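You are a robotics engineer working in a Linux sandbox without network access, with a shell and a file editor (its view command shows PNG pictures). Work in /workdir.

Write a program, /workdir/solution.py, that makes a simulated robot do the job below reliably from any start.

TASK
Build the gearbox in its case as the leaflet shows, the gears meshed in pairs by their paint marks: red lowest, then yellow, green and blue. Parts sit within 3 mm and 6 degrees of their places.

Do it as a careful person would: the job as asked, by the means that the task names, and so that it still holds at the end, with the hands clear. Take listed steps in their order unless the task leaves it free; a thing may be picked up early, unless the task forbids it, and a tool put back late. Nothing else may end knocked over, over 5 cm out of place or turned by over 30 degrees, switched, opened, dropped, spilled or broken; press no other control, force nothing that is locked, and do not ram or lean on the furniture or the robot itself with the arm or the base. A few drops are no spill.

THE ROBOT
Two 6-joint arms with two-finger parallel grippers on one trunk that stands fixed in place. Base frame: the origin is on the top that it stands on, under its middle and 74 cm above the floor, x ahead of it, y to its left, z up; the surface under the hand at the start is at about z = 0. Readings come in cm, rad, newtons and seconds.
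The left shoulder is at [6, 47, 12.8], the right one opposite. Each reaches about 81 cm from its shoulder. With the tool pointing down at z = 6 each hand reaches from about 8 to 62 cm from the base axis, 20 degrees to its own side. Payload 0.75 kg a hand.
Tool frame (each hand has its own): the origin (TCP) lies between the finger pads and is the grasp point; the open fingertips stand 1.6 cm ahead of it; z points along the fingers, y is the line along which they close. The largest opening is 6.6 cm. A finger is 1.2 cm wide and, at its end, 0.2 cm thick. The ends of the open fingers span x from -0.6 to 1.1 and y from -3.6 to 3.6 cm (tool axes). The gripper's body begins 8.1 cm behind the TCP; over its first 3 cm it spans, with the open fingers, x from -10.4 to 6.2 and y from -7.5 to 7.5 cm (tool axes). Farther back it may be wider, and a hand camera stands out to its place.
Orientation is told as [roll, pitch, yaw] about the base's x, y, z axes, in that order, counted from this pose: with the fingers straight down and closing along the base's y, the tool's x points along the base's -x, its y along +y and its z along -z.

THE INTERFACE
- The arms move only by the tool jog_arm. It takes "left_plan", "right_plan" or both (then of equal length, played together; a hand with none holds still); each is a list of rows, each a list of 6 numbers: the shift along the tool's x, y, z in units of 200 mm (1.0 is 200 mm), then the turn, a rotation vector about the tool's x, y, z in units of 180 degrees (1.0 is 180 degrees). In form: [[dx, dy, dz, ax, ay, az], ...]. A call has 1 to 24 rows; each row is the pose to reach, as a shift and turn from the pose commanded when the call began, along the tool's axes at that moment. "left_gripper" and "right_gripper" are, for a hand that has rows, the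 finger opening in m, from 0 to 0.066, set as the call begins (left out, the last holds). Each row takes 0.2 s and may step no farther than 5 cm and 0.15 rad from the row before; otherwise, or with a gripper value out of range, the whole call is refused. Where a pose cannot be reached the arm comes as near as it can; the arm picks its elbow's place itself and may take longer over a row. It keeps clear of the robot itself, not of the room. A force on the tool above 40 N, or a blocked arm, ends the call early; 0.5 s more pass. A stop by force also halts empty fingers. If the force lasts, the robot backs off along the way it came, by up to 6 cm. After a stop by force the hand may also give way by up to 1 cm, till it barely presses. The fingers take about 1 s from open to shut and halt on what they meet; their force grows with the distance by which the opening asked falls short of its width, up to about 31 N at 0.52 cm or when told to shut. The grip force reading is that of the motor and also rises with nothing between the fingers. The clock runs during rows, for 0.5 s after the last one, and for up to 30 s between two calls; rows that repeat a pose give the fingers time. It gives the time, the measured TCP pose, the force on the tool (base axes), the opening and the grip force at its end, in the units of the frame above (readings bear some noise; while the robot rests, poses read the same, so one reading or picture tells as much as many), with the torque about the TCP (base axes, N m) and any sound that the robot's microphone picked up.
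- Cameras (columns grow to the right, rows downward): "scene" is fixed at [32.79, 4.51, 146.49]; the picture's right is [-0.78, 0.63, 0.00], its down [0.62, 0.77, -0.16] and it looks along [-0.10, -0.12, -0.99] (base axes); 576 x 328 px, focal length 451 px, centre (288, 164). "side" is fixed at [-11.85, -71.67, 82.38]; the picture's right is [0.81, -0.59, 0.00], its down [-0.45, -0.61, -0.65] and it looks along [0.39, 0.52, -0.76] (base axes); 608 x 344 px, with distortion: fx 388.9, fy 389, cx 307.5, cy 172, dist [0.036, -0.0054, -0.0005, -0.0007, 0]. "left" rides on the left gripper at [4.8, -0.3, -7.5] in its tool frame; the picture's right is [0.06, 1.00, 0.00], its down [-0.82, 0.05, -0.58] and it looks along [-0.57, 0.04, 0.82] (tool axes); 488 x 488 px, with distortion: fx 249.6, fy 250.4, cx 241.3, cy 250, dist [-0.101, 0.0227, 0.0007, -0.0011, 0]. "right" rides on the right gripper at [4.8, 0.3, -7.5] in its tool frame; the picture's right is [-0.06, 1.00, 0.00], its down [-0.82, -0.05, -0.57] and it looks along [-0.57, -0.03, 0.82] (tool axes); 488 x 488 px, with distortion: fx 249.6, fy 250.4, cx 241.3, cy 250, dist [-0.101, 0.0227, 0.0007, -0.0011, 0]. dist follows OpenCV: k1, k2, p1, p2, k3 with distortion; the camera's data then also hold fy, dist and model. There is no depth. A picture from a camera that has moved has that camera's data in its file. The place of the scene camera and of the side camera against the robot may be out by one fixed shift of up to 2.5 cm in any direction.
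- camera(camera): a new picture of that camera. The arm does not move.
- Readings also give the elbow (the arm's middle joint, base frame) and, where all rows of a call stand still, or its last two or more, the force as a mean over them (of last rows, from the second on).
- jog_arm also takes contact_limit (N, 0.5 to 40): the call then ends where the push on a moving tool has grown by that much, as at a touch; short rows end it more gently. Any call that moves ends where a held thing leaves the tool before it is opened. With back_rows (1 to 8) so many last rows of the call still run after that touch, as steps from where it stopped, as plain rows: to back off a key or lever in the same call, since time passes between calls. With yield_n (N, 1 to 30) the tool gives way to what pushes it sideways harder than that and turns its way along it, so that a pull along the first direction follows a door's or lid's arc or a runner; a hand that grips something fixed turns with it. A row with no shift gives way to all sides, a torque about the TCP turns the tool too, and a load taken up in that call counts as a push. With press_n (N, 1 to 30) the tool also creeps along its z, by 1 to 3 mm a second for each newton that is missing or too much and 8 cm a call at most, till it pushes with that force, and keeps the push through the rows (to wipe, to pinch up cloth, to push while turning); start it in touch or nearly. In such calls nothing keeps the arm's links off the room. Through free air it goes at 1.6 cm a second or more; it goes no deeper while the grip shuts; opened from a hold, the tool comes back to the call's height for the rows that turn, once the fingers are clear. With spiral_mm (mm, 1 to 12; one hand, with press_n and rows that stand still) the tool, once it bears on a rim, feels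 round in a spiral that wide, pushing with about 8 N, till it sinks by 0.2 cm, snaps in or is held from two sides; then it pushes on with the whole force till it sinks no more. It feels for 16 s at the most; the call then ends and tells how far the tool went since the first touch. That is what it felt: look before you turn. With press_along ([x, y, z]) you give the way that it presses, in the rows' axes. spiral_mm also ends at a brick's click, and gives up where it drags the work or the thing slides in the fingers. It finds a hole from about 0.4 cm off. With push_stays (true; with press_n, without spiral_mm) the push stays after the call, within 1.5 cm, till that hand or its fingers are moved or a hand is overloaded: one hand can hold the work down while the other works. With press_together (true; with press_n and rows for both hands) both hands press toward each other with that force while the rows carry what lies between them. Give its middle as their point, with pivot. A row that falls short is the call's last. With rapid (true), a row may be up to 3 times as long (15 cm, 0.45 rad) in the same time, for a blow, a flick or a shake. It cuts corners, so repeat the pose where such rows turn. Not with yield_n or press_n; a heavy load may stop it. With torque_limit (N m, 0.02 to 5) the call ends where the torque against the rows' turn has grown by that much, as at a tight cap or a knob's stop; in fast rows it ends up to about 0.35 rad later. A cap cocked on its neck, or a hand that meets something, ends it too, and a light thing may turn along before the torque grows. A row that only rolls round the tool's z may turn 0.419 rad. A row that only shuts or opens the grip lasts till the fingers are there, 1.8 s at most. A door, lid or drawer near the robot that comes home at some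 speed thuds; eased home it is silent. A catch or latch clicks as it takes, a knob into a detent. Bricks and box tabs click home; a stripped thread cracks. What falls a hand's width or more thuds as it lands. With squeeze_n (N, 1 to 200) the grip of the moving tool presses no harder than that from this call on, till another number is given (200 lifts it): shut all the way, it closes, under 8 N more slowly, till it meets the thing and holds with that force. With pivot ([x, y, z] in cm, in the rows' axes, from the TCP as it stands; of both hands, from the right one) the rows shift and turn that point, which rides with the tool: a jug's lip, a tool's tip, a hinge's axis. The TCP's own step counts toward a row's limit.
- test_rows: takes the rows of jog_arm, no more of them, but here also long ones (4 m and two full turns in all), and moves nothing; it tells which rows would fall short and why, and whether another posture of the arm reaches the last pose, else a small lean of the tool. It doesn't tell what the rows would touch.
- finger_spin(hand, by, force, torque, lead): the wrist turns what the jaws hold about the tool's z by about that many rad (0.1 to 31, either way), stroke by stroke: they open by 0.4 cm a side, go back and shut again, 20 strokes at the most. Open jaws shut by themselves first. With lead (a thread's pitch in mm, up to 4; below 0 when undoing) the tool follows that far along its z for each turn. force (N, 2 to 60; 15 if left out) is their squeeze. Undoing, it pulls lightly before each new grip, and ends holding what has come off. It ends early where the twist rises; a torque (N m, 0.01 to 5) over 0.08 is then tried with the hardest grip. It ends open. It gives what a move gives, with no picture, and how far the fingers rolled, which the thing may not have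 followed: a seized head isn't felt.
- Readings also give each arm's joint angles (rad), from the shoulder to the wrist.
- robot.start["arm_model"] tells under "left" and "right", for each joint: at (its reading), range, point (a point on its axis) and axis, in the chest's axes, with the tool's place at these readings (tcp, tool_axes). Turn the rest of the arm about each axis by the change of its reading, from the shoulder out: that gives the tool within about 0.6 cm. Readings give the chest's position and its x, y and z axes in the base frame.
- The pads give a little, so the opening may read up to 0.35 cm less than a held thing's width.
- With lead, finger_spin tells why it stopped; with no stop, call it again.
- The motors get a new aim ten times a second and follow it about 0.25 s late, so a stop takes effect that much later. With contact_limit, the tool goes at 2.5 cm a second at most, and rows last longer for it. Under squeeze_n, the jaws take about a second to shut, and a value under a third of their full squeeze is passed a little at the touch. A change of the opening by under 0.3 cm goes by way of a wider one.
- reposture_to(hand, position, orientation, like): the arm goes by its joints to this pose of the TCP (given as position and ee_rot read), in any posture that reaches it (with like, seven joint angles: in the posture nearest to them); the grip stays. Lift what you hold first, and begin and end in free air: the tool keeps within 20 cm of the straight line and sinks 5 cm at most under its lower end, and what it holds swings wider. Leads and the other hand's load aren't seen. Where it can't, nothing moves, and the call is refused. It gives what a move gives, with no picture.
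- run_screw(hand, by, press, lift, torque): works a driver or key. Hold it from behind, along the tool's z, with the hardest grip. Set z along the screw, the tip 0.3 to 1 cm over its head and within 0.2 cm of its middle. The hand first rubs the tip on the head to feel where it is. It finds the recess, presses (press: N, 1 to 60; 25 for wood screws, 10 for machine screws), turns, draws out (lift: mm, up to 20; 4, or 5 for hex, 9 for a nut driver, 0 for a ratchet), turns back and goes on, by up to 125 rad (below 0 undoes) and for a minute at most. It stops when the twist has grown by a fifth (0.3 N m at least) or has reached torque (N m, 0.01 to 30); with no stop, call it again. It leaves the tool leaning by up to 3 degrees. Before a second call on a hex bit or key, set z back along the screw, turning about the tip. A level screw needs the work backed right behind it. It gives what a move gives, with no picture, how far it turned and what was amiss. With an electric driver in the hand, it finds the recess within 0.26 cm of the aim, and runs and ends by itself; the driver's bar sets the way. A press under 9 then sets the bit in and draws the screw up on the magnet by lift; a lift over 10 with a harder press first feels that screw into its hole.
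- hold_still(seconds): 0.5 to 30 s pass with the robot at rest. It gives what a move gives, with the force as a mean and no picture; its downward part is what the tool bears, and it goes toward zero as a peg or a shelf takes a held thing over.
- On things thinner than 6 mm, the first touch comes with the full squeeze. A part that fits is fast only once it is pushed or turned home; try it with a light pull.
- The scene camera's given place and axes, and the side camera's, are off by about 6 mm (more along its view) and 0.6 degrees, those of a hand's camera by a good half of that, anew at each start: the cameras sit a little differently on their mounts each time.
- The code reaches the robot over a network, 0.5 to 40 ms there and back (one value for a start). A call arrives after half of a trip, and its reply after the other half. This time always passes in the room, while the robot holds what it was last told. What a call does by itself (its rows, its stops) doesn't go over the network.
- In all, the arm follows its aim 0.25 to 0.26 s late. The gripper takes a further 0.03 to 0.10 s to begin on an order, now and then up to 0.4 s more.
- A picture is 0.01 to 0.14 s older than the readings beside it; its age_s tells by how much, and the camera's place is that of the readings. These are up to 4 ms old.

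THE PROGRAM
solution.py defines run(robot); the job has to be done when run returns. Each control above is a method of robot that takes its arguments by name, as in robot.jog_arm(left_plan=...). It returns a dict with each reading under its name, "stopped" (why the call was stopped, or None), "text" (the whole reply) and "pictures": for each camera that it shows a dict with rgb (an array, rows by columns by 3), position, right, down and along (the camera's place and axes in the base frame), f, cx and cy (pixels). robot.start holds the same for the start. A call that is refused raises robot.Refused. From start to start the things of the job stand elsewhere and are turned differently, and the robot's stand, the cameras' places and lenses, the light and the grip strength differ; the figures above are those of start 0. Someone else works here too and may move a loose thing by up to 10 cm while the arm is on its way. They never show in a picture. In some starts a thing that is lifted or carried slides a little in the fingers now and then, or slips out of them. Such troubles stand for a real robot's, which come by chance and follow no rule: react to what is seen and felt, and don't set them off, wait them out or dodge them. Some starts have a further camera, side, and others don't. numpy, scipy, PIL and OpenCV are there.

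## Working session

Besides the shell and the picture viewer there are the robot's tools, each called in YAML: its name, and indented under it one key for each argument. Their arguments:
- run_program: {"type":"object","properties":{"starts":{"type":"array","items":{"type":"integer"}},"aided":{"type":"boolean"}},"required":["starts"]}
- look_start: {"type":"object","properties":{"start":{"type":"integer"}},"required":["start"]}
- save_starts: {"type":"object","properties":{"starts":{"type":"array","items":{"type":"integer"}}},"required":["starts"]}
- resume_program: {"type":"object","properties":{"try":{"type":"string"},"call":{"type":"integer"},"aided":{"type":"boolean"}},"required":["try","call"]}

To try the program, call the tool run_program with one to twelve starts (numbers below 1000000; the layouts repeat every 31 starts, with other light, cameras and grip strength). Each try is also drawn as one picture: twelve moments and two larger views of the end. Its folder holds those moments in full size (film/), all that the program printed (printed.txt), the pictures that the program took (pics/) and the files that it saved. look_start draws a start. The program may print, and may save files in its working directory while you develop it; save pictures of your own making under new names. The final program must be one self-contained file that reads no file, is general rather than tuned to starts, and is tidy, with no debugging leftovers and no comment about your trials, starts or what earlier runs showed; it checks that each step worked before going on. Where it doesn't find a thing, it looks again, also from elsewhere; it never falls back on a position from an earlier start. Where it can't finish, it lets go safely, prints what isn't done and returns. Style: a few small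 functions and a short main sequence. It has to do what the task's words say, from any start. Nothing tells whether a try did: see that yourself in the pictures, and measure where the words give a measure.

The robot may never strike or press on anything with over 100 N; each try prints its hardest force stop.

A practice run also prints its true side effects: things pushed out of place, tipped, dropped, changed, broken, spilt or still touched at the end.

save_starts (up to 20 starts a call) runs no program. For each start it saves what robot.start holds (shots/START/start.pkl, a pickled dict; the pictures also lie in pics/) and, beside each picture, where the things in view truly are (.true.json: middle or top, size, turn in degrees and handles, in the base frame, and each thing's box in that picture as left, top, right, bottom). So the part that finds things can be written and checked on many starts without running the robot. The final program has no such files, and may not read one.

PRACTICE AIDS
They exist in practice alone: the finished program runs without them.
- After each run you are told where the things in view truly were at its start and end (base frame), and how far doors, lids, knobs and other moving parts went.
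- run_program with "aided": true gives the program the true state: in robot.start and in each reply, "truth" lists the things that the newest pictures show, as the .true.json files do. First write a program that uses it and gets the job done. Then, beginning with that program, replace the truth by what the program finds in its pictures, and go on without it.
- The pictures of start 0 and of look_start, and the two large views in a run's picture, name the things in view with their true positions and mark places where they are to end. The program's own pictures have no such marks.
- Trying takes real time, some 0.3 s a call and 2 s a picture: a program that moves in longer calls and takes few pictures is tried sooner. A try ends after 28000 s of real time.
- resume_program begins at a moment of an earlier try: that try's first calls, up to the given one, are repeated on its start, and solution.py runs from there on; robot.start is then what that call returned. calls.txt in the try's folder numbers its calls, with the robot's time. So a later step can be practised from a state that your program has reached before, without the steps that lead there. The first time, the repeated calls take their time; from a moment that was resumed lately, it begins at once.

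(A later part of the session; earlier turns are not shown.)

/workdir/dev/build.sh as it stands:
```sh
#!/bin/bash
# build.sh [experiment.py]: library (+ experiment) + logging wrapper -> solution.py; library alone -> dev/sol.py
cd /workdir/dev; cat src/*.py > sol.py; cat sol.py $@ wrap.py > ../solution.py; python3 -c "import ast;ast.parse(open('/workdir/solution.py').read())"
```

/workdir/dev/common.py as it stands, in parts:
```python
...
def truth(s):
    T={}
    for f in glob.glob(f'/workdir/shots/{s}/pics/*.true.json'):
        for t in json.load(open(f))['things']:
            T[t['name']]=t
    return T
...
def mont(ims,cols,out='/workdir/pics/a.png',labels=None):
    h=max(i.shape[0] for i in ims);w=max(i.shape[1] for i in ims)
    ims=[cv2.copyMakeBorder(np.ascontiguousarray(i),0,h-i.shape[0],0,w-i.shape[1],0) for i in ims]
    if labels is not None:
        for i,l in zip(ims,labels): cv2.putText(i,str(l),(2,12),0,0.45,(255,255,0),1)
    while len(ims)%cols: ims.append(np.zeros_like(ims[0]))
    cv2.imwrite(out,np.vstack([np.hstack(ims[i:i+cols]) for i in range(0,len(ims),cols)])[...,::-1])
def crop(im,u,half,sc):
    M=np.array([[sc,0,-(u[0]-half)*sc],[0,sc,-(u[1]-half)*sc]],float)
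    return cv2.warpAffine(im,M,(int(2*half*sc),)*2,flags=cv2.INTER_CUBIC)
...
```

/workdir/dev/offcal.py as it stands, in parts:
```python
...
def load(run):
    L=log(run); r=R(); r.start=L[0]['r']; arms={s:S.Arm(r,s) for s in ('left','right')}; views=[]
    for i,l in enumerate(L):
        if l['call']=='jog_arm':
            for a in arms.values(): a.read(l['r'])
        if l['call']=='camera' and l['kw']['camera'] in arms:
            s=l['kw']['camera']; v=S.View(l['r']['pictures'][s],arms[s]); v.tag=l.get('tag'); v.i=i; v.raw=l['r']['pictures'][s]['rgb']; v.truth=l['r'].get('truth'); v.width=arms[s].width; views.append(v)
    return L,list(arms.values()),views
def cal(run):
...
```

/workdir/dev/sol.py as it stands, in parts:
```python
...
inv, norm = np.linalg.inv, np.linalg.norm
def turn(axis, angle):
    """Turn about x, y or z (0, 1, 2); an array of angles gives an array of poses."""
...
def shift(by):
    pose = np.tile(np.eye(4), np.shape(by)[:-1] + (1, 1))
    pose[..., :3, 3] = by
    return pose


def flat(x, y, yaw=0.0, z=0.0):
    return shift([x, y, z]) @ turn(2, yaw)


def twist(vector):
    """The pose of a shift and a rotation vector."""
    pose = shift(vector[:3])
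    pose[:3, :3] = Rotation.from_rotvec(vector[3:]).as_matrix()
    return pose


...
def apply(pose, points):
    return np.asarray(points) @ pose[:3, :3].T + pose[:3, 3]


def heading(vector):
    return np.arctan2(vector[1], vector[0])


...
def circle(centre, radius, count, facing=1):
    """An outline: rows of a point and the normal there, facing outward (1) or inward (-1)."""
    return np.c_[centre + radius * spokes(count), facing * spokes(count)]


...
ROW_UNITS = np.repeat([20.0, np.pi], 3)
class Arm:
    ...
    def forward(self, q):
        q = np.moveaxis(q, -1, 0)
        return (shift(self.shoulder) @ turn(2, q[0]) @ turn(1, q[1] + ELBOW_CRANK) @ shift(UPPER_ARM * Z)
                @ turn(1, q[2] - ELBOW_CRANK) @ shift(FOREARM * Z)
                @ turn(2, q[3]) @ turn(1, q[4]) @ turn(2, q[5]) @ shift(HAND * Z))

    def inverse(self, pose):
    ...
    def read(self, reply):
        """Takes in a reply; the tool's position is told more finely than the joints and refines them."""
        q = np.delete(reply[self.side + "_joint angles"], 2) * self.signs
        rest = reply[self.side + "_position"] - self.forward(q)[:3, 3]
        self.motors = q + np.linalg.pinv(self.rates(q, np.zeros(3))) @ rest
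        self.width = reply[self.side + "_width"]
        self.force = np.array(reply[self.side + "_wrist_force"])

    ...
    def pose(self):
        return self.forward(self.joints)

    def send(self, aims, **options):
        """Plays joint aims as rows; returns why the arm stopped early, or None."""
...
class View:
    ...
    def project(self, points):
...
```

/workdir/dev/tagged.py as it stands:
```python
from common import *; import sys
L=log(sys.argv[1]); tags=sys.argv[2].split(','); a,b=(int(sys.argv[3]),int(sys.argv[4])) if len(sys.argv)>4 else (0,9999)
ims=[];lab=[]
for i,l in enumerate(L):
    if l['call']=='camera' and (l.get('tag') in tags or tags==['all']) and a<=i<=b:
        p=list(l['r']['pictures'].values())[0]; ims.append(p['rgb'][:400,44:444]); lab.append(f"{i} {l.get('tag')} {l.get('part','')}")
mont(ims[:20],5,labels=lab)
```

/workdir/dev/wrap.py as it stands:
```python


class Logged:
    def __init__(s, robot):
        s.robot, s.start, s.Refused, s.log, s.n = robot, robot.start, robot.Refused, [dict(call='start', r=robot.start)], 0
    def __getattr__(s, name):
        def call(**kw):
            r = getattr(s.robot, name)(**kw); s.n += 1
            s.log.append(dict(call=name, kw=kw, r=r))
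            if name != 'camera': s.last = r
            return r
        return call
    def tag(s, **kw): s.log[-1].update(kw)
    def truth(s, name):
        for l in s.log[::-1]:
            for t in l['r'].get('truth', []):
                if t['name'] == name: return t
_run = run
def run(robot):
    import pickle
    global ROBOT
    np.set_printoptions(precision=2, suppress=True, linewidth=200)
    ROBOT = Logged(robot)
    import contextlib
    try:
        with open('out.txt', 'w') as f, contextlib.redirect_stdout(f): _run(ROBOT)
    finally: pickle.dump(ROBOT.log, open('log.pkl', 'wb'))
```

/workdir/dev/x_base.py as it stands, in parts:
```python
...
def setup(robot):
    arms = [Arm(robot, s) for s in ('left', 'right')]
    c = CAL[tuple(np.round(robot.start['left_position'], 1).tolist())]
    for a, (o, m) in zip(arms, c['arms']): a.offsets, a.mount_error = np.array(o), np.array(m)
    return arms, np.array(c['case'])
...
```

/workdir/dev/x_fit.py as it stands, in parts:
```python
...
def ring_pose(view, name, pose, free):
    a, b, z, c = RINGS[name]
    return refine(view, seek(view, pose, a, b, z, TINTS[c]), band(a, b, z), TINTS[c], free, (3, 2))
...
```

```bash
cd /workdir/dev; cat ../runs/011_start21/out.txt; python3 tagged.py 011_start21 before,over,after
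```

```text
seen [33.73 46.7   0.  ] 72 0.11066797583784846
  approach [-0.05 -0.1   0.08]
[8] down       small ball bearing: true [33.8 46.4  0.6] tilt 0 yaw 30.0 z [0.0, 1.1] in tool [ 0.23 -0.19  1.37] w 4.9 F [1.2 0.7 2.1] stopped None ['clock: 11.7']
held0 [0.24 0.   1.83] 3.39
held [0.22 0.   1.91] [0.28 0.11] 63 0.15618196826464112
  approach [0.12 0.12 0.17] [ 0.01 -0.06 -0.07]
  [15] hover rel [ 0.01 -0.06 -0.37] lag [ 0.03  0.34 -0.3 ] F [-0.3  0.   1.5] true [27.0, 2.1, 5.5] 0 -34.0 [5.0, 6.1]
  [16] touch rel [ 0.09 -0.    0.22] lag [-0.    0.25 -0.71] F [-0.8 -2.2  9.5] true [27.0, 2.2, 5.0] 6 -34.0 [4.2, 5.8]
  [17] wiggle rel [ 0.1  -0.01  0.25] lag [ 0.01  0.23 -0.98] F [-4.4  7.   9.9] true [27.0, 2.2, 5.0] 7 -34.0 [4.1, 5.8]
  [18] relaxed rel [0.12 0.   0.24] lag [-0.07  0.1   0.28] F [ 1.2 -2.6  0.6] true [27.0, 2.2, 5.0] 7 -34.0 [4.1, 5.8]
  [19] opened rel [0.12 0.29 0.23] lag [-0.33 -0.02  0.27] F [ 1.2 -2.3 -0.9] true [27.0, 2.2, 4.7] 0 -34.0 [4.1, 5.2]
  [21] left rel [ 0.44  0.24 -4.66] lag [-0.14 -0.31  1.31] F [ 1.  -0.3 -4.5] true [27.0, 2.2, 4.7] 0 -34.0 [4.1, 5.2]
      {'name': 'input shaft', 'centre': [27.8, 27.7, 7.0], 'size': [1.5, 1.5, 13.2], 'yaw': -96.0, 'tilt': 0, 'foot_top_z': [0.4, 13.6]}
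      {'name': 'output shaft', 'centre': [39.6, -15.6, 6.4], 'size': [1.7, 1.7, 12.0], 'yaw': -66.0, 'tilt': 0, 'foot_top_z': [0.4, 12.4]}
seen [ 20.07 -39.09   0.  ] 72 0.13375870805164952
  approach [-0.02 -0.09  0.05]
[27] down       large ball bearing: true [ 19.8 -39.4   0.6] tilt 0 yaw -9.0 z [0.0, 1.1] in tool [ 0.62 -0.05  1.44] w 5.4 F [ 1.5 -1.2  3.5] stopped None ['clock: 42.3']
held0 [0.15 0.   1.94] 3.89
held [0.14 0.08 2.13] [6.14 0.1 ] 63 0.17651350763217866
  approach [-0.05 -0.04 -0.07]
  [32] hover rel [-0.01 -0.04 -0.37] lag [-0.35 -0.15 -0.38] F [0.3 1.2 2. ] true [27.1, -2.1, 5.5] 1 26.0 [4.9, 6.1]
  [33] touch rel [0.02 0.04 0.36] lag [-0.23 -0.08 -0.66] F [1.7 3.6 8.7] true [27.0, -2.2, 4.8] 3 25.0 [4.1, 5.5]
  [34] wiggle rel [0.   0.05 0.36] lag [-0.23 -0.09 -0.96] F [-0.3 -4.1  8.1] true [27.0, -2.2, 4.8] 3 25.0 [4.1, 5.5]
  [35] relaxed rel [0.04 0.05 0.36] lag [-0.11 -0.06  0.2 ] F [2.2 6.4 1.1] true [27.0, -2.2, 4.8] 3 25.0 [4.1, 5.5]
  [36] opened rel [ 0.05 -0.22  0.35] lag [-0.34  0.05  0.19] F [5.5 9.  1.8] true [27.0, -2.2, 4.7] 0 25.0 [4.1, 5.2]
  [38] left rel [ 0.81 -0.17 -4.35] lag [-0.22  0.21  1.28] F [ 0.6  0.3 -4. ] true [27.0, -2.2, 4.7] 0 25.0 [4.1, 5.2]
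      {'name': 'input shaft', 'centre': [27.8, 27.7, 7.0], 'size': [1.5, 1.5, 13.2], 'yaw': -96.0, 'tilt': 0, 'foot_top_z': [0.4, 13.6]}
      {'name': 'output shaft', 'centre': [39.6, -15.6, 6.4], 'size': [1.7, 1.7, 12.0], 'yaw': -66.0, 'tilt': 0, 'foot_top_z': [0.4, 12.4]}
  approach [-0.13  0.07  0.09]
[43] down       input shaft: true [27.8 27.7  7. ] tilt 0 yaw -96.0 z [0.4, 13.6] in tool [ 0.25 -0.32  5.11] w 2.89 F [ 0.7 -0.7  2.5] stopped None ['clock: 69.5']
held0 [ 0.38  0.   11.63] 1.42
  approach [-0.15 -0.05  0.17] [-0.02  0.01  0.3 ] [ 0.05  0.04 -0.07]
  [50] hover rel [ 0.05  0.04 -0.37] lag [0.14 0.26 1.12] F [  5.5 -12.4   1. ] true [27.0, 2.3, 12.1] 1 -119.0 [5.5, 18.7]
  [51] touch rel [0.05 0.16 0.54] lag [0.03 0.2  1.03] F [  5.6 -12.2   1.5] true [27.1, 2.3, 11.2] 1 -119.0 [4.6, 17.8]
  [52] wiggle rel [0.15 0.16 0.71] lag [0.08 0.08 0.9 ] F [ 0.5 -0.7 -4.3] true [27.0, 2.4, 11.0] 1 -120.0 [4.4, 17.6]
  [53] wiggle rel [-0.1   0.12  1.12] lag [0.05 0.22 0.31] F [ 1.6 -4.2  2. ] true [27.1, 2.3, 10.6] 1 -120.0 [4.0, 17.2]
  [54] wiggle rel [-0.09  0.12  2.26] lag [0.06 0.2  0.45] F [ 3.2 -5.6  0.5] true [27.1, 2.3, 9.4] 1 -120.0 [2.8, 16.0]
  [55] wiggle rel [-0.06  0.1   3.12] lag [0.09 0.17 0.31] F [ 3.2 -4.1  0.7] true [27.0, 2.3, 8.6] 1 -120.0 [2.0, 15.2]
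  [56] wiggle rel [-0.34  0.1   3.31] lag [ 0.05  0.26 -0.5 ] F [ 1.5 -5.6  7.7] true [27.1, 2.2, 8.4] 1 -120.0 [1.8, 15.0]
  [57] wiggle rel [-0.74  0.04  3.32] lag [-0.01  0.46 -1.49] F [ 0.4 -2.7 15.5] true [27.1, 2.1, 8.4] 1 -120.0 [1.8, 15.0]
  [58] relaxed rel [-0.74  0.04  3.3 ] lag [0.06 0.03 0.82] F [-0.5  0.7 -4.7] true [27.1, 2.1, 8.4] 1 -120.0 [1.8, 15.0]
  [59] opened rel [-0.67  0.06  3.29] lag [ 0.06 -0.02  0.81] F [-0.4 -0.2 -3.4] true [27.0, 2.2, 8.4] 0 -120.0 [1.8, 15.0]
  [61] left rel [-0.55  0.19 -0.72] lag [-0.05 -0.09  1.41] F [ 0.6  0.6 -3.1] true [27.0, 2.2, 8.4] 0 -120.0 [1.8, 15.0]
      {'name': 'input shaft', 'centre': [27.0, 2.2, 8.4], 'size': [1.5, 1.5, 13.2], 'yaw': -120.0, 'tilt': 0, 'foot_top_z': [1.8, 15.0]}
      {'name': 'output shaft', 'centre': [39.6, -15.6, 6.4], 'size': [1.7, 1.7, 12.0], 'yaw': -66.0, 'tilt': 0, 'foot_top_z': [0.4, 12.4]}
  approach [-0.18 -0.09  0.08] [0.06 0.   0.01]
[67] down       output shaft: true [ 39.6 -15.6   6.4] tilt 0 yaw -66.0 z [0.4, 12.4] in tool [ 0.54 -0.05  4.59] w 3.09 F [0.7 0.6 3.5] stopped None ['clock: 110.3']
held0 [ 0.02  0.   10.35] 1.62
  approach [ 0.04 -0.37  0.04] [0.12 0.14 0.  ] [-0.05 -0.09 -0.48] [0.01 0.1  0.02]
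  [75] hover rel [ 0.01  0.1  -0.28] lag [-0.26  0.08  0.51] F [4.2 8.2 0. ] true [26.9, -2.2, 11.5] 1 -44.0 [5.5, 17.5]
  [76] touch rel [0.   0.09 0.66] lag [-0.26  0.09  0.45] F [ 4.5  8.6 -0.2] true [26.9, -2.2, 10.6] 1 -44.0 [4.5, 16.6]
  [77] wiggle rel [0.16 0.09 1.11] lag [-0.2   0.21  0.6 ] F [-1.3 -3.6 -4.9] true [26.9, -2.3, 10.1] 2 -44.0 [4.1, 16.1]
  [78] wiggle rel [0.11 0.11 1.89] lag [-0.17  0.2   0.38] F [ 0.3 -0.7 -2.2] true [26.9, -2.3, 9.3] 2 -44.0 [3.3, 15.4]
  [79] wiggle rel [0.04 0.1  2.78] lag [-0.19  0.17  0.27] F [ 0.8  2.2 -1.9] true [26.9, -2.3, 8.5] 2 -43.0 [2.4, 14.5]
  [80] wiggle rel [-0.09  0.08  3.31] lag [-0.21  0.16 -0.19] F [ 0.2 -0.4  1. ] true [26.9, -2.2, 7.9] 1 -42.0 [1.9, 13.9]
  [81] wiggle rel [-0.32  0.06  3.4 ] lag [-0.24  0.11 -1.09] F [-3.6 -8.1  6.1] true [26.9, -2.2, 7.8] 1 -41.0 [1.8, 13.8]
  [82] relaxed rel [-0.46  0.06  3.42] lag [-0.09  0.01  0.24] F [ 0.9 -1.1  0.8] true [27.0, -2.1, 7.8] 1 -41.0 [1.8, 13.8]
  [83] opened rel [-0.64  0.05  3.45] lag [-0.14 -0.09  0.27] F [3.5 6.  1.6] true [27.0, -2.2, 7.8] 0 -41.0 [1.8, 13.8]
  [85] left rel [-0.5   0.05  0.09] lag [-0.03  0.16  1.46] F [ 0.1  0.4 -4.2] true [27.0, -2.2, 7.8] 0 -41.0 [1.8, 13.8]
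      {'name': 'input shaft', 'centre': [27.0, 2.2, 8.4], 'size': [1.5, 1.5, 13.2], 'yaw': -120.0, 'tilt': 0, 'foot_top_z': [1.8, 15.0]}
      {'name': 'output shaft', 'centre': [27.0, -2.2, 7.8], 'size': [1.7, 1.7, 12.0], 'yaw': -41.0, 'tilt': 0, 'foot_top_z': [1.8, 13.8]}
seen [25.67 16.96  0.  ] 72 0.24961504294827436
  approach [-0.01  0.25 -0.11] [-0.04 -0.    0.04]
[92] down       red marked input gear: true [25.6 16.6  0.9] tilt 0 yaw -63.0 z [0.0, 1.7] in tool [ 0.03 -0.26  0.95] w 4.92 F [ 0.6 -1.   3.3] stopped None ['clock: 150.6']
held0 [0.28 0.   1.8 ] 3.41
held [0.16 0.   1.9 ] [3.56 0.26] 65 0.30566182218440296
  approach [0.02 0.07 0.15] [-0.03 -0.03 -0.16]
  [98] hover rel [-0.03 -0.03 -0.46] lag [0.04 0.36 0.81] F [  5.4 -12.    1.8] true [26.9, 2.2, 16.4] 0 -70.0 [15.5, 17.2]
  [99] touch rel [ 0.   -0.02  0.63] lag [0.04 0.33 0.9 ] F [  5.  -11.9   1.3] true [26.9, 2.2, 15.3] 0 -70.0 [14.4, 16.2]
  [100] wiggle rel [0.2  0.21 0.75] lag [-0.07  0.05  0.72] F [ 1.8 -1.  -2.6] true [27.1, 2.5, 15.2] 0 -70.0 [14.3, 16.1]
  [101] relaxed rel [0.22 0.21 0.75] lag [-0.07  0.18  0.51] F [ 1.3 -2.2 -1.6] true [27.1, 2.5, 15.2] 0 -70.0 [14.3, 16.1]
  [102] opened rel [0.19 0.21 0.75] lag [-0.08  0.2   0.51] F [ 3.8 -7.5  1.9] true [27.0, 2.2, 6.1] 0 -78.0 [5.2, 6.9]
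  [104] left rel [ 0.33  0.21 -5.23] lag [ 0.03 -0.01  0.1 ] F [-6.1  9.8 -5.7] true [27.0, 2.2, 6.1] 0 -78.0 [5.2, 6.9]
      {'name': 'input shaft', 'centre': [27.0, 2.2, 8.4], 'size': [1.5, 1.5, 13.2], 'yaw': -121.0, 'tilt': 0, 'foot_top_z': [1.8, 15.0]}
      {'name': 'output shaft', 'centre': [27.0, -2.2, 7.8], 'size': [1.7, 1.7, 12.0], 'yaw': -41.0, 'tilt': 0, 'foot_top_z': [1.8, 13.8]}
seen [  9.95 -29.09   0.  ] 72 0.3000184305487654
  approach [0.09 0.13 0.17] [-0.16  0.02 -0.28] [-0.01 -0.16  0.09] [ 0.06  0.07 -0.01]
[113] down       red marked output gear: true [  9.8 -29.4   0.9] tilt 0 yaw -71.0 z [0.0, 1.7] in tool [0.53 0.01 1.05] w 6.6 F [-0.4  1.3  2.5] stopped None ['clock: 184.4']
held0 [0.06 0.   1.84] 5.87
held [0.14 0.09 1.79] [ 7.06 -0.29] 72 0.26803670435506893
  approach [ 0.07 -0.12 -0.04] [-0.06  0.13 -0.18] [ 0.05 -0.1  -0.08] [-0.02  0.    0.24]
  [122] hover rel [ 0.01  0.   -0.06] lag [-0.42  0.02  1.06] F [ 6.9 12.2  0.1] true [27.1, -2.2, 14.6] 0 -84.0 [13.8, 15.5]
  [123] touch rel [-0.15  0.08  0.78] lag [-0.37 -0.06  0.91] F [ 5.8 11.2  0.2] true [27.1, -2.1, 13.8] 0 -84.0 [12.9, 14.6]
  [124] wiggle rel [0.05 0.29 1.11] lag [-0.09  0.07  0.91] F [-1.1 -0.7 -4.1] true [26.8, -2.2, 13.5] 0 -84.0 [12.6, 14.3]
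  [125] wiggle rel [-0.02  0.31  1.77] lag [-0.07  0.08  0.58] F [ 0.  -0.2 -2.4] true [26.8, -2.2, 12.8] 0 -84.0 [11.9, 13.7]
  [126] wiggle rel [-0.13  0.23  2.8 ] lag [-0.13  0.13  0.61] F [ 0.8  1.3 -2.1] true [26.8, -2.2, 11.8] 0 -84.0 [10.9, 12.6]
  [127] wiggle rel [-0.27  0.27  3.51] lag [-0.12  0.08  0.33] F [ 1.   1.6 -1.2] true [26.8, -2.2, 11.0] 1 -84.0 [10.1, 11.9]
  [128] wiggle rel [-0.33  0.19  4.57] lag [-0.16  0.18  0.39] F [-0.5 -1.6 -3.5] true [26.8, -2.3, 10.0] 1 -84.0 [9.1, 10.9]
  [129] wiggle rel [-0.5   0.22  5.25] lag [-0.16  0.1   0.09] F [ 0.3 -0.3 -0.2] true [26.8, -2.2, 9.3] 1 -84.0 [8.3, 10.2]
  [130] wiggle rel [-0.59  0.18  6.22] lag [-0.19  0.15  0.06] F [-1.7 -5.8 -2. ] true [26.9, -2.2, 8.3] 1 -84.0 [7.4, 9.2]
  [131] wiggle rel [-0.74  0.13  7.12] lag [-0.24  0.13 -0.03] F [ 0.5 -0.4 -0.7] true [26.9, -2.2, 7.4] 1 -85.0 [6.5, 8.3]
  [132] wiggle rel [-0.78  0.12  7.65] lag [-0.24  0.17 -0.5 ] F [ 1.5 -1.3  5.3] true [26.9, -2.2, 6.9] 3 -85.0 [5.8, 8.0]
  [133] wiggle rel [-0.8   0.08  7.69] lag [-0.27  0.18 -1.46] F [ -4.7 -12.6  10.5] true [27.0, -2.3, 6.8] 4 -85.0 [5.7, 7.9]
  [134] relaxed rel [-0.78  0.08  7.68] lag [-0.18  0.13  0.74] F [ 4.6 10.5 -0.1] true [27.0, -2.3, 6.9] 4 -85.0 [5.8, 8.0]
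  [135] opened rel [-0.81  0.08  7.6 ] lag [-0.19  0.1   0.66] F [3.6 9.3 0.2] true [27.0, -2.3, 6.8] 3 -84.0 [5.7, 7.9]
  [137] left rel [ 1.01  0.24 -5.62] lag [ 0.04  0.18 -0.03] F [ -5.4 -12.3  -5.4] true [27.0, -2.3, 6.8] 3 -84.0 [5.7, 7.9]
      {'name': 'input shaft', 'centre': [27.0, 2.3, 8.4], 'size': [1.5, 1.5, 13.2], 'yaw': -121.0, 'tilt': 1, 'foot_top_z': [1.8, 15.0]}
      {'name': 'output shaft', 'centre': [27.0, -2.3, 7.8], 'size': [1.7, 1.7, 12.0], 'yaw': -42.0, 'tilt': 1, 'foot_top_z': [1.8, 13.8]}
```

View /workdir/pics/a.png

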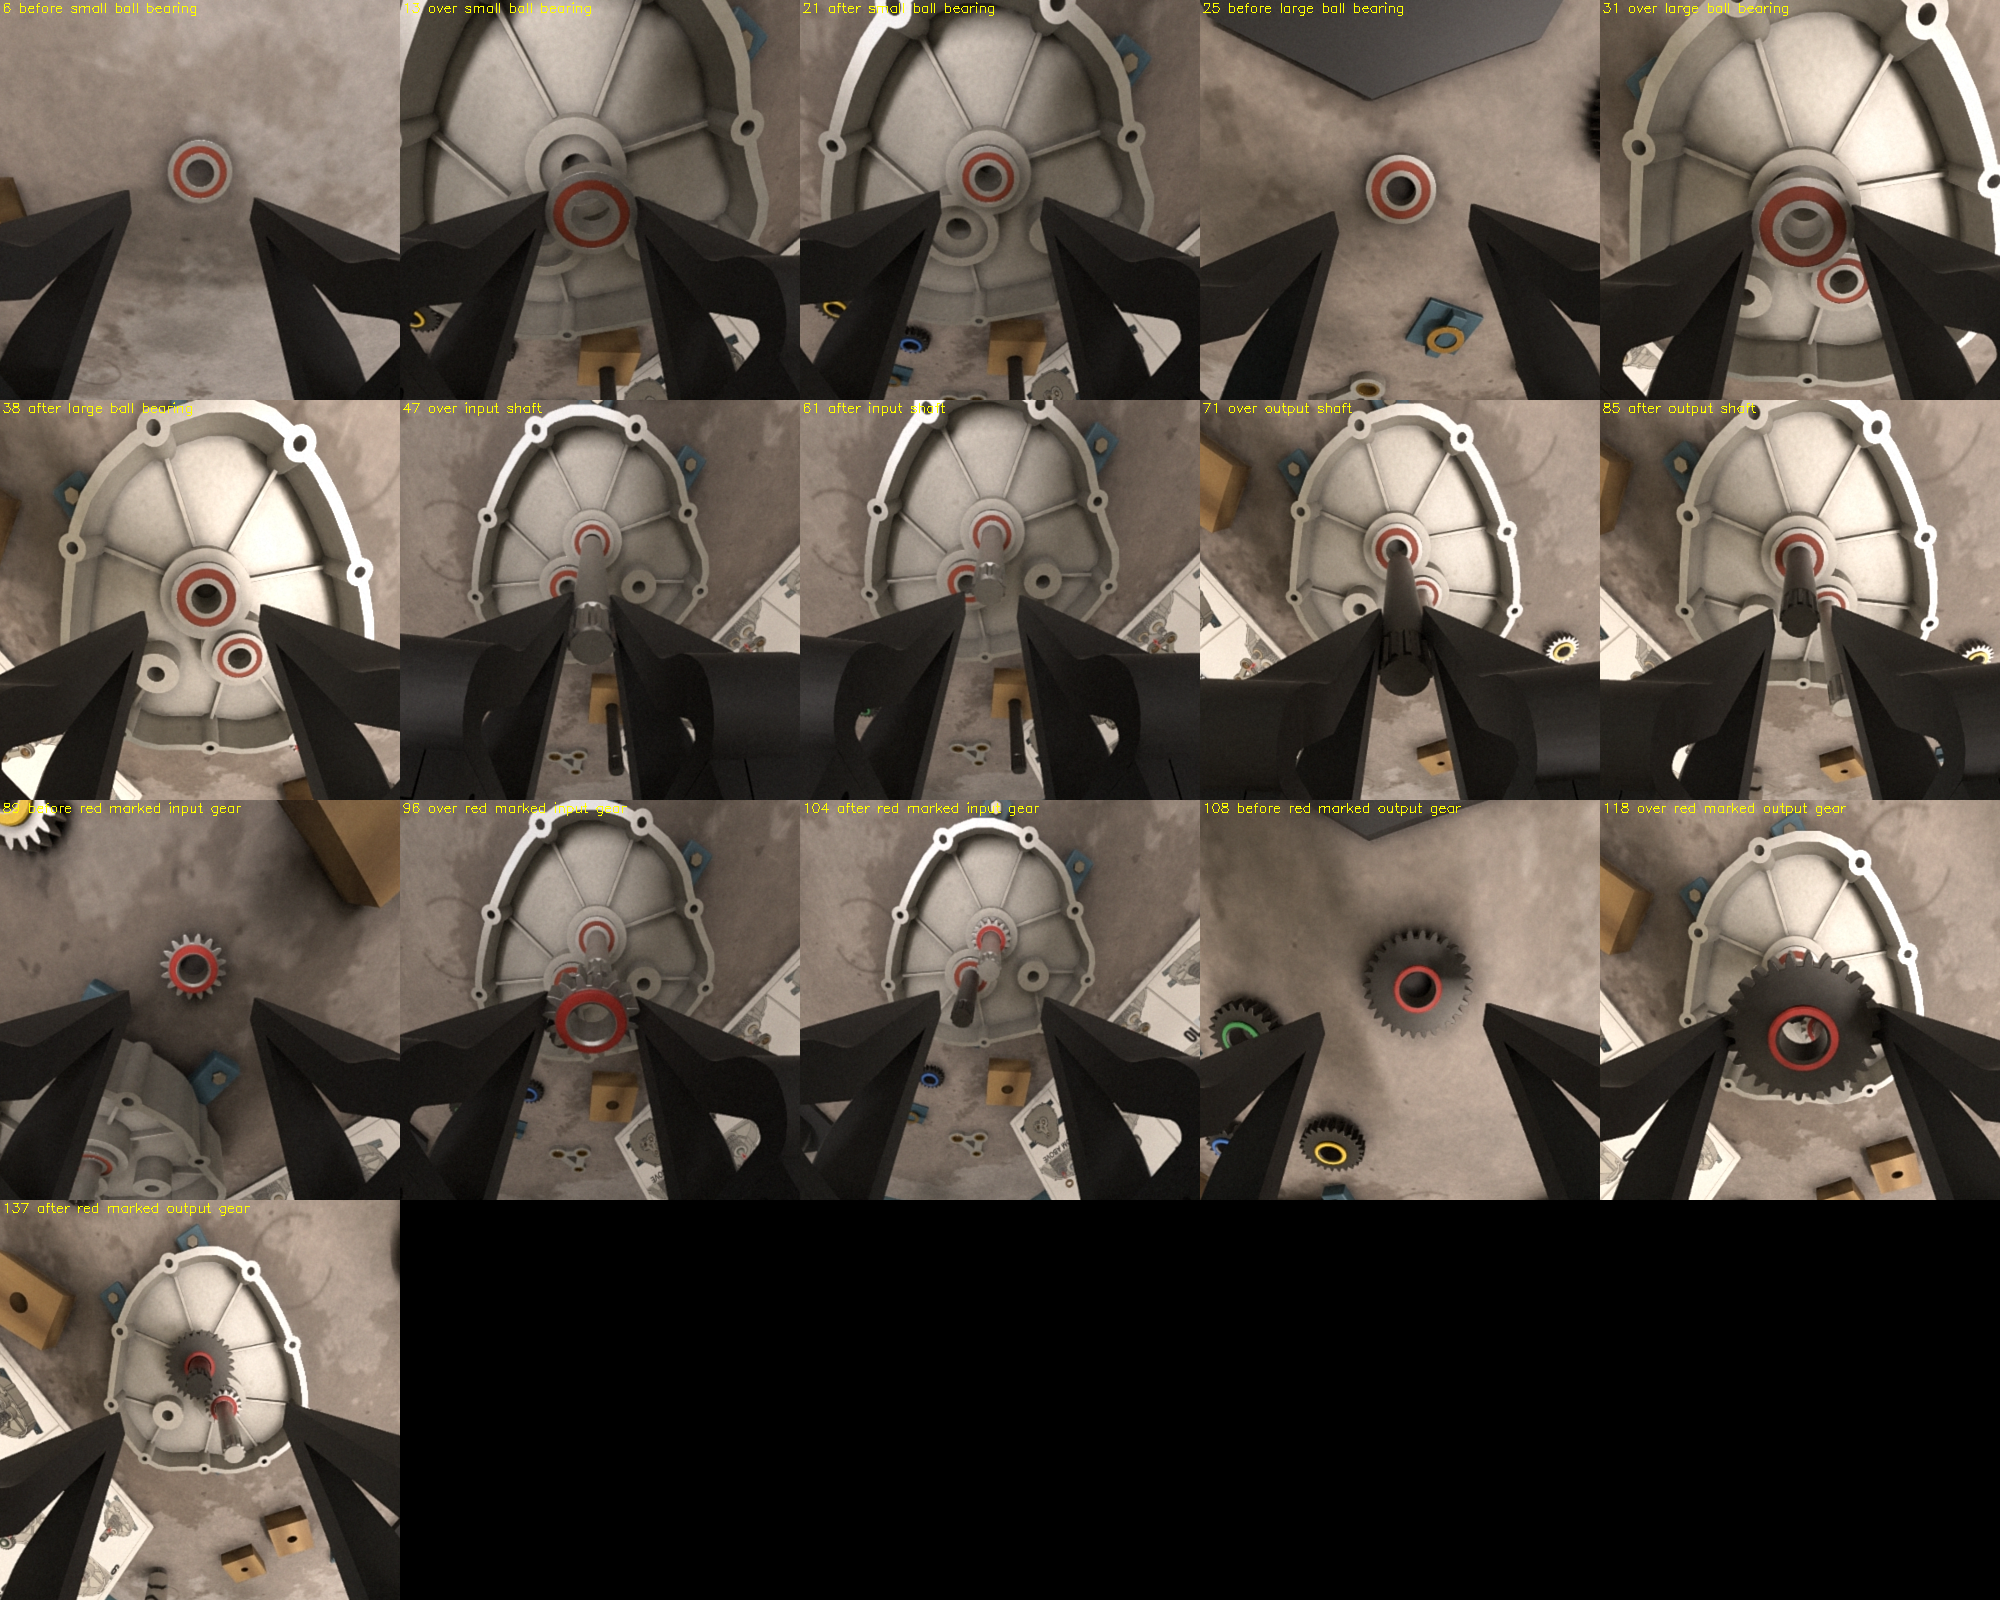

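```bash
cd /workdir/dev; sed -n '128,134p' ../runs/011_start21/calls.txt | cut -c1-200; cat >> x_base.py <<'E'
def resumed(robot, run, n):
    import pickle
    L = pickle.load(open(f'/workdir/runs/{run}/log.pkl', 'rb')); now = robot.start; robot.start = L[0]['r']
    arms, case = setup(robot)
    for l in L[1:n + 1]:
        for a in arms:
            if l['call'] == 'jog_arm' and a.side + '_plan' in l['kw']:
                a.read(l['r']); a.aim = a.motors if l['r']['stopped'] else a.inverse(a.forward(a.aim) @ twist(np.array(l['kw'][a.side + '_plan'][-1]) * ROW_UNITS))
    for a in arms: a.read(now)
    robot.log[0:0] = L[:n][-40:]; robot.last = now
    return arms, case
E
cat > x5.py <<'E'

def run(robot):
    arms, case = resumed(robot, '011_start21', 131); arm = arms[1]
    name, mate = 'red marked output gear', 'red marked input gear'
    def show(w):
        t, m = ROBOT.truth(name), ROBOT.truth(mate); print(f'  [{robot.n}]', w, apply(arm.pose, [0.14, 0.09, 1.79]), round(np.degrees(heading(arm.pose[:, 0])), 1), 'F', arm.force, 'true', t['centre'], t['tilt'], t['yaw'], 'mate', m['centre'], m['tilt'], m['yaw'])
    c = apply(arm.pose, [0.14, 0.09, 1.79]); base = arm.forward(arm.aim + arm.offsets)
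    aim = lambda a, dz: arm.inverse(shift(c + dz * Z) @ turn(2, a) @ shift(-c) @ base) - arm.offsets
    pitch = 2 * np.pi / 28; show('start')
    for k in range(12):
        a = k * pitch / 10
        arm.send([aim(a - pitch / 10, 0.8)] * 3 + [aim(a, 0.8)] * 2); show(f'up {k}')
        arm.send([aim(a, -d) for d in (0, 0.4, 0.8, 1.2, 1.4)]); show(f'tap {k}')
    for rep in range(2):
        arm.send([aim(a, 0.8)] * 3 + [aim(a + pitch * 0.4, 0.8)] * 2); a += 0.4 * pitch
        arm.send([aim(a, -d) for d in (0, 0.4, 0.8, 1.0)]); show('down')
        for k in range(5):
            arm.send([aim(a - pitch * j / 8, -1.0) for j in (1, 2, 3)]); a -= pitch * 3 / 8; show('turn')
E
./build.sh x_cal.py x_base.py x_fit.py x5.py
```

```text
128 212.4 s jog_arm
129 214.6 s jog_arm
130 216.7 s jog_arm
131 218.8 s jog_arm
132 221.0 s jog_arm
133 223.1 s jog_arm
134 224.0 s jog_arm
```

resume_program:
  try: "011_start21"
  call: 131
  aided: true

```text
start 21: the program ran to its end; ended at 273 s after 38 calls; force stops 0; side effects: gb output red is still touched; gb input shaft is still touched; picture: runs/012_start21/film.png
truly, at the start (base frame, cm): small ball bearing middle [33.8, 46.4, 0.6], turned 30.0 degrees; input shaft middle [27.8, 27.7, 7.0], turned -96.0 degrees; red marked input gear middle [25.6, 16.6, 0.9], turned -63.0 degrees; yellow marked input gear middle [15.1, 18.2, 0.9], turned -66.0 degrees; green marked input gear middle [19.8, 32.8, 0.9], turned 91.0 degrees; blue marked input gear middle [4.9, 29.7, 0.9], turned 146.0 degrees; small shaft washer middle [20.7, 40.0, 1.5], turned -103.0 degrees; large ball bearing middle [19.8, -39.4, 0.6], turned -9.0 degrees; output shaft middle [39.6, -15.6, 6.4], turned -66.0 degrees;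 red marked output gear middle [9.8, -29.4, 0.9], turned -71.0 degrees; yellow marked output gear middle [19.6, -18.7, 0.9], turned -77.0 degrees; green marked output gear middle [21.0, -29.4, 0.9], turned 29.0 degrees; blue marked output gear middle [28.6, -20.8, 0.9], turned -21.0 degrees; large shaft washer middle [28.6, -31.2, 1.5], turned -87.0 degrees; selector drum middle [53.0, 27.9, 5.1], turned 9.0 degrees; bearing plate middle [41.8, -34.7, 0.5], turned -146.0 degrees
truly, at the end (base frame, cm): small ball bearing middle [27.0, 2.2, 4.7], turned -35.0 degrees; input shaft middle [27.2, 2.2, 8.4], turned -120.0 degrees; red marked input gear middle [27.1, 2.2, 6.1], turned -61.0 degrees; yellow marked input gear middle [15.1, 18.2, 0.9], turned -66.0 degrees; green marked input gear middle [19.8, 32.8, 0.9], turned 91.0 degrees; blue marked input gear middle [4.9, 29.7, 0.9], turned 146.0 degrees; small shaft washer middle [20.7, 40.0, 1.5], turned -103.0 degrees; large ball bearing middle [27.0, -2.2, 4.7], turned 21.0 degrees; output shaft middle [26.9, -2.1, 7.8], turned -58.0 degrees; red marked output gear middle [26.9, -2.1, 6.4], turned -106.0 degrees; yellow marked output gear middle [19.6, -18.7, 0.9], turned -77.0 degrees; green marked output gear middle [21.0, -29.4, 0.9], turned 29.0 degrees; blue marked output gear middle [28.6, -20.8, 0.9], turned -21.0 degrees; selector drum middle [53.0, 27.9, 5.1], turned 9.0 degrees; bearing plate middle [41.8, -34.7, 0.5], turned -146.0 degrees; shaft block middle [39.2, -15.8, 1.5], turned -66.0 degrees
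```

```bash
cd /workdir/dev; ls ../runs; cat ../runs/012*/out.txt
```

```text
003_start5
004_start0
005_start21
006_start5
007_start21
007_start24
007_start28
007_start3
008_start21
009_start21
010_start21
011_start21
012_start21
  [0] start [27.   -1.98  6.63] -116.1 F [-0.4 -0.9  0.6] true [26.9, -2.2, 7.4] 1 -85.0 mate [27.0, 2.2, 6.1] 0 -78.0
  [1] up 0 [26.99 -1.96  7.15] -116.6 F [-2.  -7.2 -2. ] true [26.9, -2.2, 7.9] 1 -85.0 mate [27.0, 2.2, 6.1] 0 -78.0
  [2] tap 0 [27.14 -1.89  5.71] -116.5 F [ 0.7 -0.1  0.3] true [27.0, -2.1, 6.4] 2 -85.0 mate [27.0, 2.2, 6.1] 0 -85.0
  [3] up 1 [27.05 -2.04  6.68] -114.9 F [ 2.6  7.1 -2.8] true [26.9, -2.3, 7.5] 1 -83.0 mate [27.0, 2.2, 6.1] 0 -85.0
  [4] tap 1 [27.1  -1.88  5.6 ] -114.9 F [1.3 1.7 1.9] true [27.0, -2.1, 6.3] 2 -83.0 mate [27.0, 2.2, 6.1] 0 -88.0
  [5] up 2 [27.06 -2.04  6.5 ] -114.1 F [ 0.  -1.9 -6. ] true [26.9, -2.3, 7.2] 1 -83.0 mate [27.0, 2.2, 6.1] 0 -88.0
  [6] tap 2 [27.11 -1.9   5.47] -113.9 F [ 0.  -2.6  1.3] true [27.0, -2.1, 6.2] 1 -82.0 mate [27.0, 2.2, 6.1] 0 -90.0
  [7] up 3 [27.07 -2.03  6.33] -112.6 F [-0.2 -0.4 -6.6] true [26.9, -2.3, 7.1] 0 -81.0 mate [27.0, 2.2, 6.1] 0 -90.0
  [8] tap 3 [27.1  -1.89  5.36] -112.6 F [1.2 1.1 0.3] true [27.0, -2.2, 6.1] 1 -81.0 mate [27.0, 2.2, 6.1] 0 -92.0
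  [9] up 4 [27.07 -2.03  6.34] -111.3 F [ 0.8 -0.9 -6. ] true [26.9, -2.3, 7.1] 0 -80.0 mate [27.0, 2.2, 6.1] 0 -92.0
  [10] tap 4 [27.07 -1.93  5.33] -111.3 F [3.4 5.4 4.8] true [27.0, -2.2, 6.1] 1 -80.0 mate [27.0, 2.2, 6.1] 0 -95.0
  [11] up 5 [27.06 -2.04  6.19] -110.2 F [ 1.7  1.5 -6.9] true [26.9, -2.3, 6.9] 1 -79.0 mate [27.0, 2.2, 6.1] 0 -95.0
  [12] tap 5 [27.09 -1.97  5.31] -110.1 F [2.3 4.8 4.1] true [27.0, -2.2, 6.1] 1 -79.0 mate [27.0, 2.2, 6.1] 0 -97.0
  [13] up 6 [27.08 -2.06  6.39] -108.8 F [ 0.1  0.1 -6.9] true [27.0, -2.3, 7.1] 0 -77.0 mate [27.0, 2.2, 6.1] 0 -97.0
  [14] tap 6 [27.13 -1.93  5.39] -108.8 F [1.5 3.1 1. ] true [27.0, -2.2, 6.2] 1 -77.0 mate [27.0, 2.2, 6.1] 0 -98.0
  [15] up 7 [27.08 -2.06  6.44] -107.9 F [ 1.  -1.5 -6. ] true [27.0, -2.3, 7.2] 0 -76.0 mate [27.0, 2.2, 6.1] 0 -98.0
  [16] tap 7 [27.1  -1.96  5.31] -107.4 F [3.  7.  4.5] true [27.0, -2.2, 6.1] 1 -76.0 mate [27.0, 2.2, 6.1] 0 -101.0
  [17] up 8 [27.08 -2.06  6.33] -106.4 F [ 1.4  0.7 -6.7] true [27.0, -2.3, 7.1] 0 -75.0 mate [27.0, 2.2, 6.1] 0 -101.0
  [18] tap 8 [27.11 -1.92  5.51] -106.1 F [0.9 2.  0.9] true [27.0, -2.2, 6.3] 1 -75.0 mate [27.0, 2.2, 6.1] 0 -103.0
  [19] up 9 [27.08 -2.09  6.42] -105.1 F [ 1.3  0.4 -7.1] true [26.9, -2.3, 7.2] 0 -74.0 mate [27.0, 2.2, 6.1] 0 -103.0
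  [20] tap 9 [27.09 -1.92  5.49] -104.7 F [ 0.3 -1.7  0.2] true [27.0, -2.2, 6.2] 1 -73.0 mate [27.0, 2.2, 6.1] 0 -106.0
  [21] up 10 [27.05 -2.07  6.5 ] -103.7 F [ 4.9  8.5 -4.7] true [26.9, -2.3, 7.3] 0 -72.0 mate [27.0, 2.2, 6.1] 0 -106.0
  [22] tap 10 [27.1  -1.95  5.3 ] -103.6 F [2.4 5.8 3.1] true [27.0, -2.2, 6.1] 1 -72.0 mate [27.0, 2.2, 6.1] 0 -108.0
  [23] up 11 [27.08 -2.06  6.28] -102.2 F [ 1.5  1.6 -6.6] true [27.0, -2.3, 7.0] 1 -71.0 mate [27.0, 2.2, 6.1] 0 -108.0
  [24] tap 11 [27.12 -1.97  5.35] -102.2 F [1.4 3.2 2.2] true [27.0, -2.2, 6.1] 1 -71.0 mate [27.0, 2.2, 6.1] 0 -110.0
  [26] down [27.12 -2.03  6.14] -97.0 F [2.9 6.3 6.7] true [27.0, -2.2, 6.9] 3 -66.0 mate [27.0, 2.2, 6.1] 0 -110.0
  [27] turn [27.1  -2.    6.08] -101.1 F [1.3 1.  3.7] true [27.0, -2.2, 6.8] 3 -69.0 mate [27.0, 2.2, 6.1] 0 -109.0
  [28] turn [27.09 -1.99  5.96] -106.0 F [2.8 4.1 4. ] true [26.9, -2.2, 6.7] 3 -74.0 mate [27.0, 2.2, 6.1] 0 -109.0
  [29] turn [27.06 -1.96  5.93] -110.4 F [1.8 0.6 2.7] true [26.9, -2.2, 6.7] 3 -79.0 mate [27.0, 2.2, 6.1] 0 -103.0
  [30] turn [27.04 -1.96  5.89] -115.5 F [-3.1 -7.1  1.3] true [26.9, -2.2, 6.6] 3 -84.0 mate [27.0, 2.2, 6.1] 0 -96.0
  [31] turn [27.03 -1.93  5.81] -120.3 F [2.  0.3 2.6] true [26.9, -2.2, 6.6] 3 -89.0 mate [27.0, 2.2, 6.1] 0 -86.0
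  [33] down [27.14 -1.89  6.05] -116.2 F [0.9 0.3 0.9] true [27.0, -2.2, 6.8] 1 -85.0 mate [27.0, 2.2, 6.1] 0 -86.0
  [34] turn [27.07 -1.89  5.97] -119.6 F [-0.6 -0.4  1. ] true [26.9, -2.1, 6.7] 1 -88.0 mate [27.0, 2.2, 6.1] 0 -85.0
  [35] turn [27.   -1.91  5.72] -124.8 F [-2.1 -7.7 -0.7] true [26.9, -2.2, 6.5] 1 -93.0 mate [27.0, 2.2, 6.1] 0 -79.0
  [36] turn [27.03 -1.83  5.64] -129.4 F [1.7 2.3 0.8] true [26.9, -2.2, 6.4] 1 -98.0 mate [27.0, 2.2, 6.1] 0 -70.0
  [37] turn [27.04 -1.81  5.63] -134.0 F [0.4 1.3 0.9] true [26.9, -2.1, 6.4] 1 -102.0 mate [27.1, 2.2, 6.1] 0 -63.0
  [38] turn [27.   -1.81  5.6 ] -137.4 F [3.4 5.1 4.2] true [26.9, -2.1, 6.4] 2 -106.0 mate [27.1, 2.2, 6.1] 1 -61.0
```

```bash
cd /workdir/dev; cat src/*.py x_fit.py > sol.py; cat > chk1.py <<'E'
from offcal import *; import warnings; warnings.simplefilter('ignore')
ims=[]
for n in (21,3,24,28):
    L,arms,views,case,ms=cal(f'007_start{n}'); T=truth(n); T.update({t['name']:t for v in views for t in v.truth})
    print(n,case[:2,3],[ (np.degrees(a.offsets).round(2),a.mount_error[:3].round(2)) for a in arms])
    for name in S.RINGS:
        t=T[name]; P=S.flat(*t['centre'][:2],z=t['foot_top_z'][0]); o=[]
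        for v in views:
            u=v.project(P[:3,3]); d=np.linalg.norm(v.pose[:3,3]-P[:3,3])
            if v.tag=='survey' and d<40 and 20<u[0]<468 and 20<u[1]<300:
                try: p,k,e=S.ring_pose(v,name,P,(0,1))
                except Exception: continue
                if k>60: o.append((v.arm.side[0],(p-P)[:2,3].round(2).tolist()))
        print('  ',name,t['centre'][:2],o)
    for a in arms:
        v=[v for v in views if v.arm is a and v.tag=='survey'][0]
        for s in (-1,1):
            u=v.project(S.apply(v.tool,[0.75,s*v.width/2,1.6])); c=crop(v.raw,u,20,6); cv2.circle(c,(120,120),3,(255,0,0),-1); ims.append(c)
mont(ims,8)
E
python3 chk1.py
```

```text
21 [27.194  0.283] [(array([-1.13,  0.25, -0.06,  3.72, -0.05,  0.18]), array([0.22, 0.16, 0.  ])), (array([-0.78, -0.26, -0.06,  2.72, -0.79, -5.91]), array([-0.11, -0.27, -0.07]))]
   small ball bearing [33.8, 46.4] [('l', [0.11, 0.36]), ('l', [-0.03, 0.26])]
   large ball bearing [19.8, -39.4] [('r', [0.29, 0.21]), ('r', [0.28, 0.28])]
   small shaft washer [20.7, 40.0] [('l', [0.07, 0.21])]
   large shaft washer [28.6, -31.2] [('r', [0.2, 0.3]), ('r', [0.19, 0.37])]
   red marked input gear [25.6, 16.6] [('l', [0.17, 0.41]), ('l', [0.06, 0.27])]
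   red marked output gear [9.8, -29.4] [('r', [0.19, 0.2]), ('r', [0.16, 0.27])]
   yellow marked input gear [15.1, 18.2] [('l', [0.25, 0.33]), ('l', [0.24, 0.4])]
   yellow marked output gear [19.6, -18.7] [('r', [0.13, 0.29]), ('r', [0.07, 0.33])]
   green marked input gear [19.8, 32.8] [('l', [0.14, 0.29]), ('l', [0.12, 0.34])]
   green marked output gear [21.0, -29.4] [('r', [0.2, 0.24]), ('r', [0.2, 0.28]), ('r', [0.18, 0.37])]
   blue marked input gear [4.9, 29.7] [('l', [0.16, 0.21]), ('l', [0.16, 0.26])]
   blue marked output gear [28.6, -20.8] [('r', [0.11, 0.37])]
3 [42.502  9.824] [(array([-1.06,  0.35, -0.5 ,  2.15, -1.8 ,  0.48]), array([-0.12,  0.5 , -0.23])), (array([ 0.77,  0.05, -0.34, -2.48, -1.  ,  0.61]), array([0.13, 0.1 , 0.35]))]
   small ball bearing [25.3, 11.9] [('l', [0.55, -0.09]), ('l', [0.52, -0.02]), ('r', [0.81, -0.32])]
   large ball bearing [45.1, -18.2] [('r', [0.55, -0.32]), ('r', [0.68, -0.16])]
   small shaft washer [38.1, 36.4] [('l', [0.72, -0.25]), ('l', [0.75, -0.3])]
   large shaft washer [42.1, -25.8] [('r', [0.45, -0.21]), ('r', [0.58, -0.07])]
   red marked input gear [39.6, 27.4] [('l', [0.66, -0.24]), ('l', [0.63, -0.18])]
   red marked output gear [17.2, -25.0] [('r', [0.55, -0.2]), ('r', [0.57, -0.33])]
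   yellow marked input gear [15.9, 14.4] [('l', [0.47, -0.1]), ('l', [0.53, -0.03]), ('r', [0.82, -0.36])]
   yellow marked output gear [33.6, -22.9] [('r', [0.52, -0.47])]
   green marked input gear [29.2, 34.6] [('l', [0.69, -0.06]), ('l', [0.71, -0.11])]
   green marked output gear [22.5, -2.6] [('l', [0.3, -0.08]), ('l', [0.3, -0.06]), ('r', [0.59, -0.3]), ('r', [0.7, -0.03])]
   blue marked input gear [22.0, 36.1] [('l', [0.68, -0.03]), ('l', [0.72, -0.09])]
   blue marked output gear [37.3, -10.8] [('r', [0.57, -0.37]), ('r', [0.63, -0.13]), ('r', [0.73, 0.06])]
24 [42.391  0.376] [(array([ 1.61, -0.37,  0.61, -2.66, -0.36, -0.05]), array([0.35, 0.08, 0.43])), (array([ 0.56,  0.24, -0.32, -0.27, -1.82,  1.01]), array([-0.1 ,  0.46, -0.9 ]))]
   small ball bearing [13.8, 32.9] [('l', [0.01, 0.06]), ('l', [0.07, -0.07])]
   large ball bearing [28.8, -10.0] [('l', [0.29, 0.02]), ('r', [0.44, 0.17]), ('r', [0.54, 0.27])]
   small shaft washer [41.9, 42.7] [('l', [-0.25, 0.13]), ('l', [-0.12, 0.13])]
   large shaft washer [50.6, -30.1] [('r', [0.44, 0.38]), ('r', [0.61, 0.39]), ('r', [0.79, 0.46])]
   red marked input gear [42.0, 17.2] [('l', [0.17, 0.3]), ('l', [0.04, 0.42])]
   red marked output gear [29.3, -37.5] [('r', [0.81, 0.25]), ('r', [0.78, 0.15])]
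   yellow marked input gear [29.9, 24.1] [('l', [-0.12, 0.22]), ('l', [-0.05, 0.11])]
   yellow marked output gear [40.0, -25.9] [('r', [0.55, 0.31]), ('r', [0.67, 0.36])]
   green marked input gear [42.6, 26.4] [('l', [0.15, 0.24]), ('l', [0.03, 0.36])]
   green marked output gear [27.3, -24.4] [('r', [0.53, 0.17])]
   blue marked input gear [34.3, 33.8] [('l', [-0.13, 0.19]), ('l', [-0.06, 0.09])]
   blue marked output gear [41.0, -17.5] [('r', [0.54, 0.31]), ('r', [0.65, 0.41])]
28 [ 32.024 -14.804] [(array([ 0.07,  0.12,  0.38,  0.79,  0.29, -1.56]), array([ 0.08, -0.04,  0.21])), (array([ 0.32, -0.18,  0.05,  0.  , -0.89, -2.44]), array([ 0.11, -0.46, -0.69]))]
   small ball bearing [11.2, 18.1] [('l', [-0.39, -0.07])]
   large ball bearing [42.9, -56.3] [('r', [0.28, -0.04]), ('r', [0.18, 0.36])]
   small shaft washer [34.5, 16.3] [('l', [-0.17, -0.12]), ('l', [-0.15, 0.15]), ('l', [-0.34, 0.39])]
   large shaft washer [22.5, -47.7] [('r', [0.38, 0.11]), ('r', [0.16, 0.24])]
   red marked input gear [31.6, 4.5] [('l', [-0.22, 0.04]), ('l', [-0.24, 0.27]), ('r', [-0.01, -0.03])]
   red marked output gear [25.3, -36.2] [('r', [0.21, 0.12]), ('r', [-0.11, 0.12])]
   yellow marked input gear [16.6, -6.7] [('l', [-0.31, 0.09]), ('r', [-0.12, 0.05]), ('r', [-0.02, 0.31])]
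   yellow marked output gear [41.1, -46.2] [('r', [0.31, -0.04]), ('r', [0.25, 0.06])]
   green marked input gear [22.3, 14.1] [('l', [-0.06, 0.02])]
   green marked output gear [21.3, -25.2] [('r', [0.08, 0.08]), ('r', [-0.04, -0.08])]
   blue marked input gear [9.5, 6.0] [('l', [-0.17, 0.16])]
   blue marked output gear [31.9, -28.3] [('r', [-0.14, 0.03])]
```

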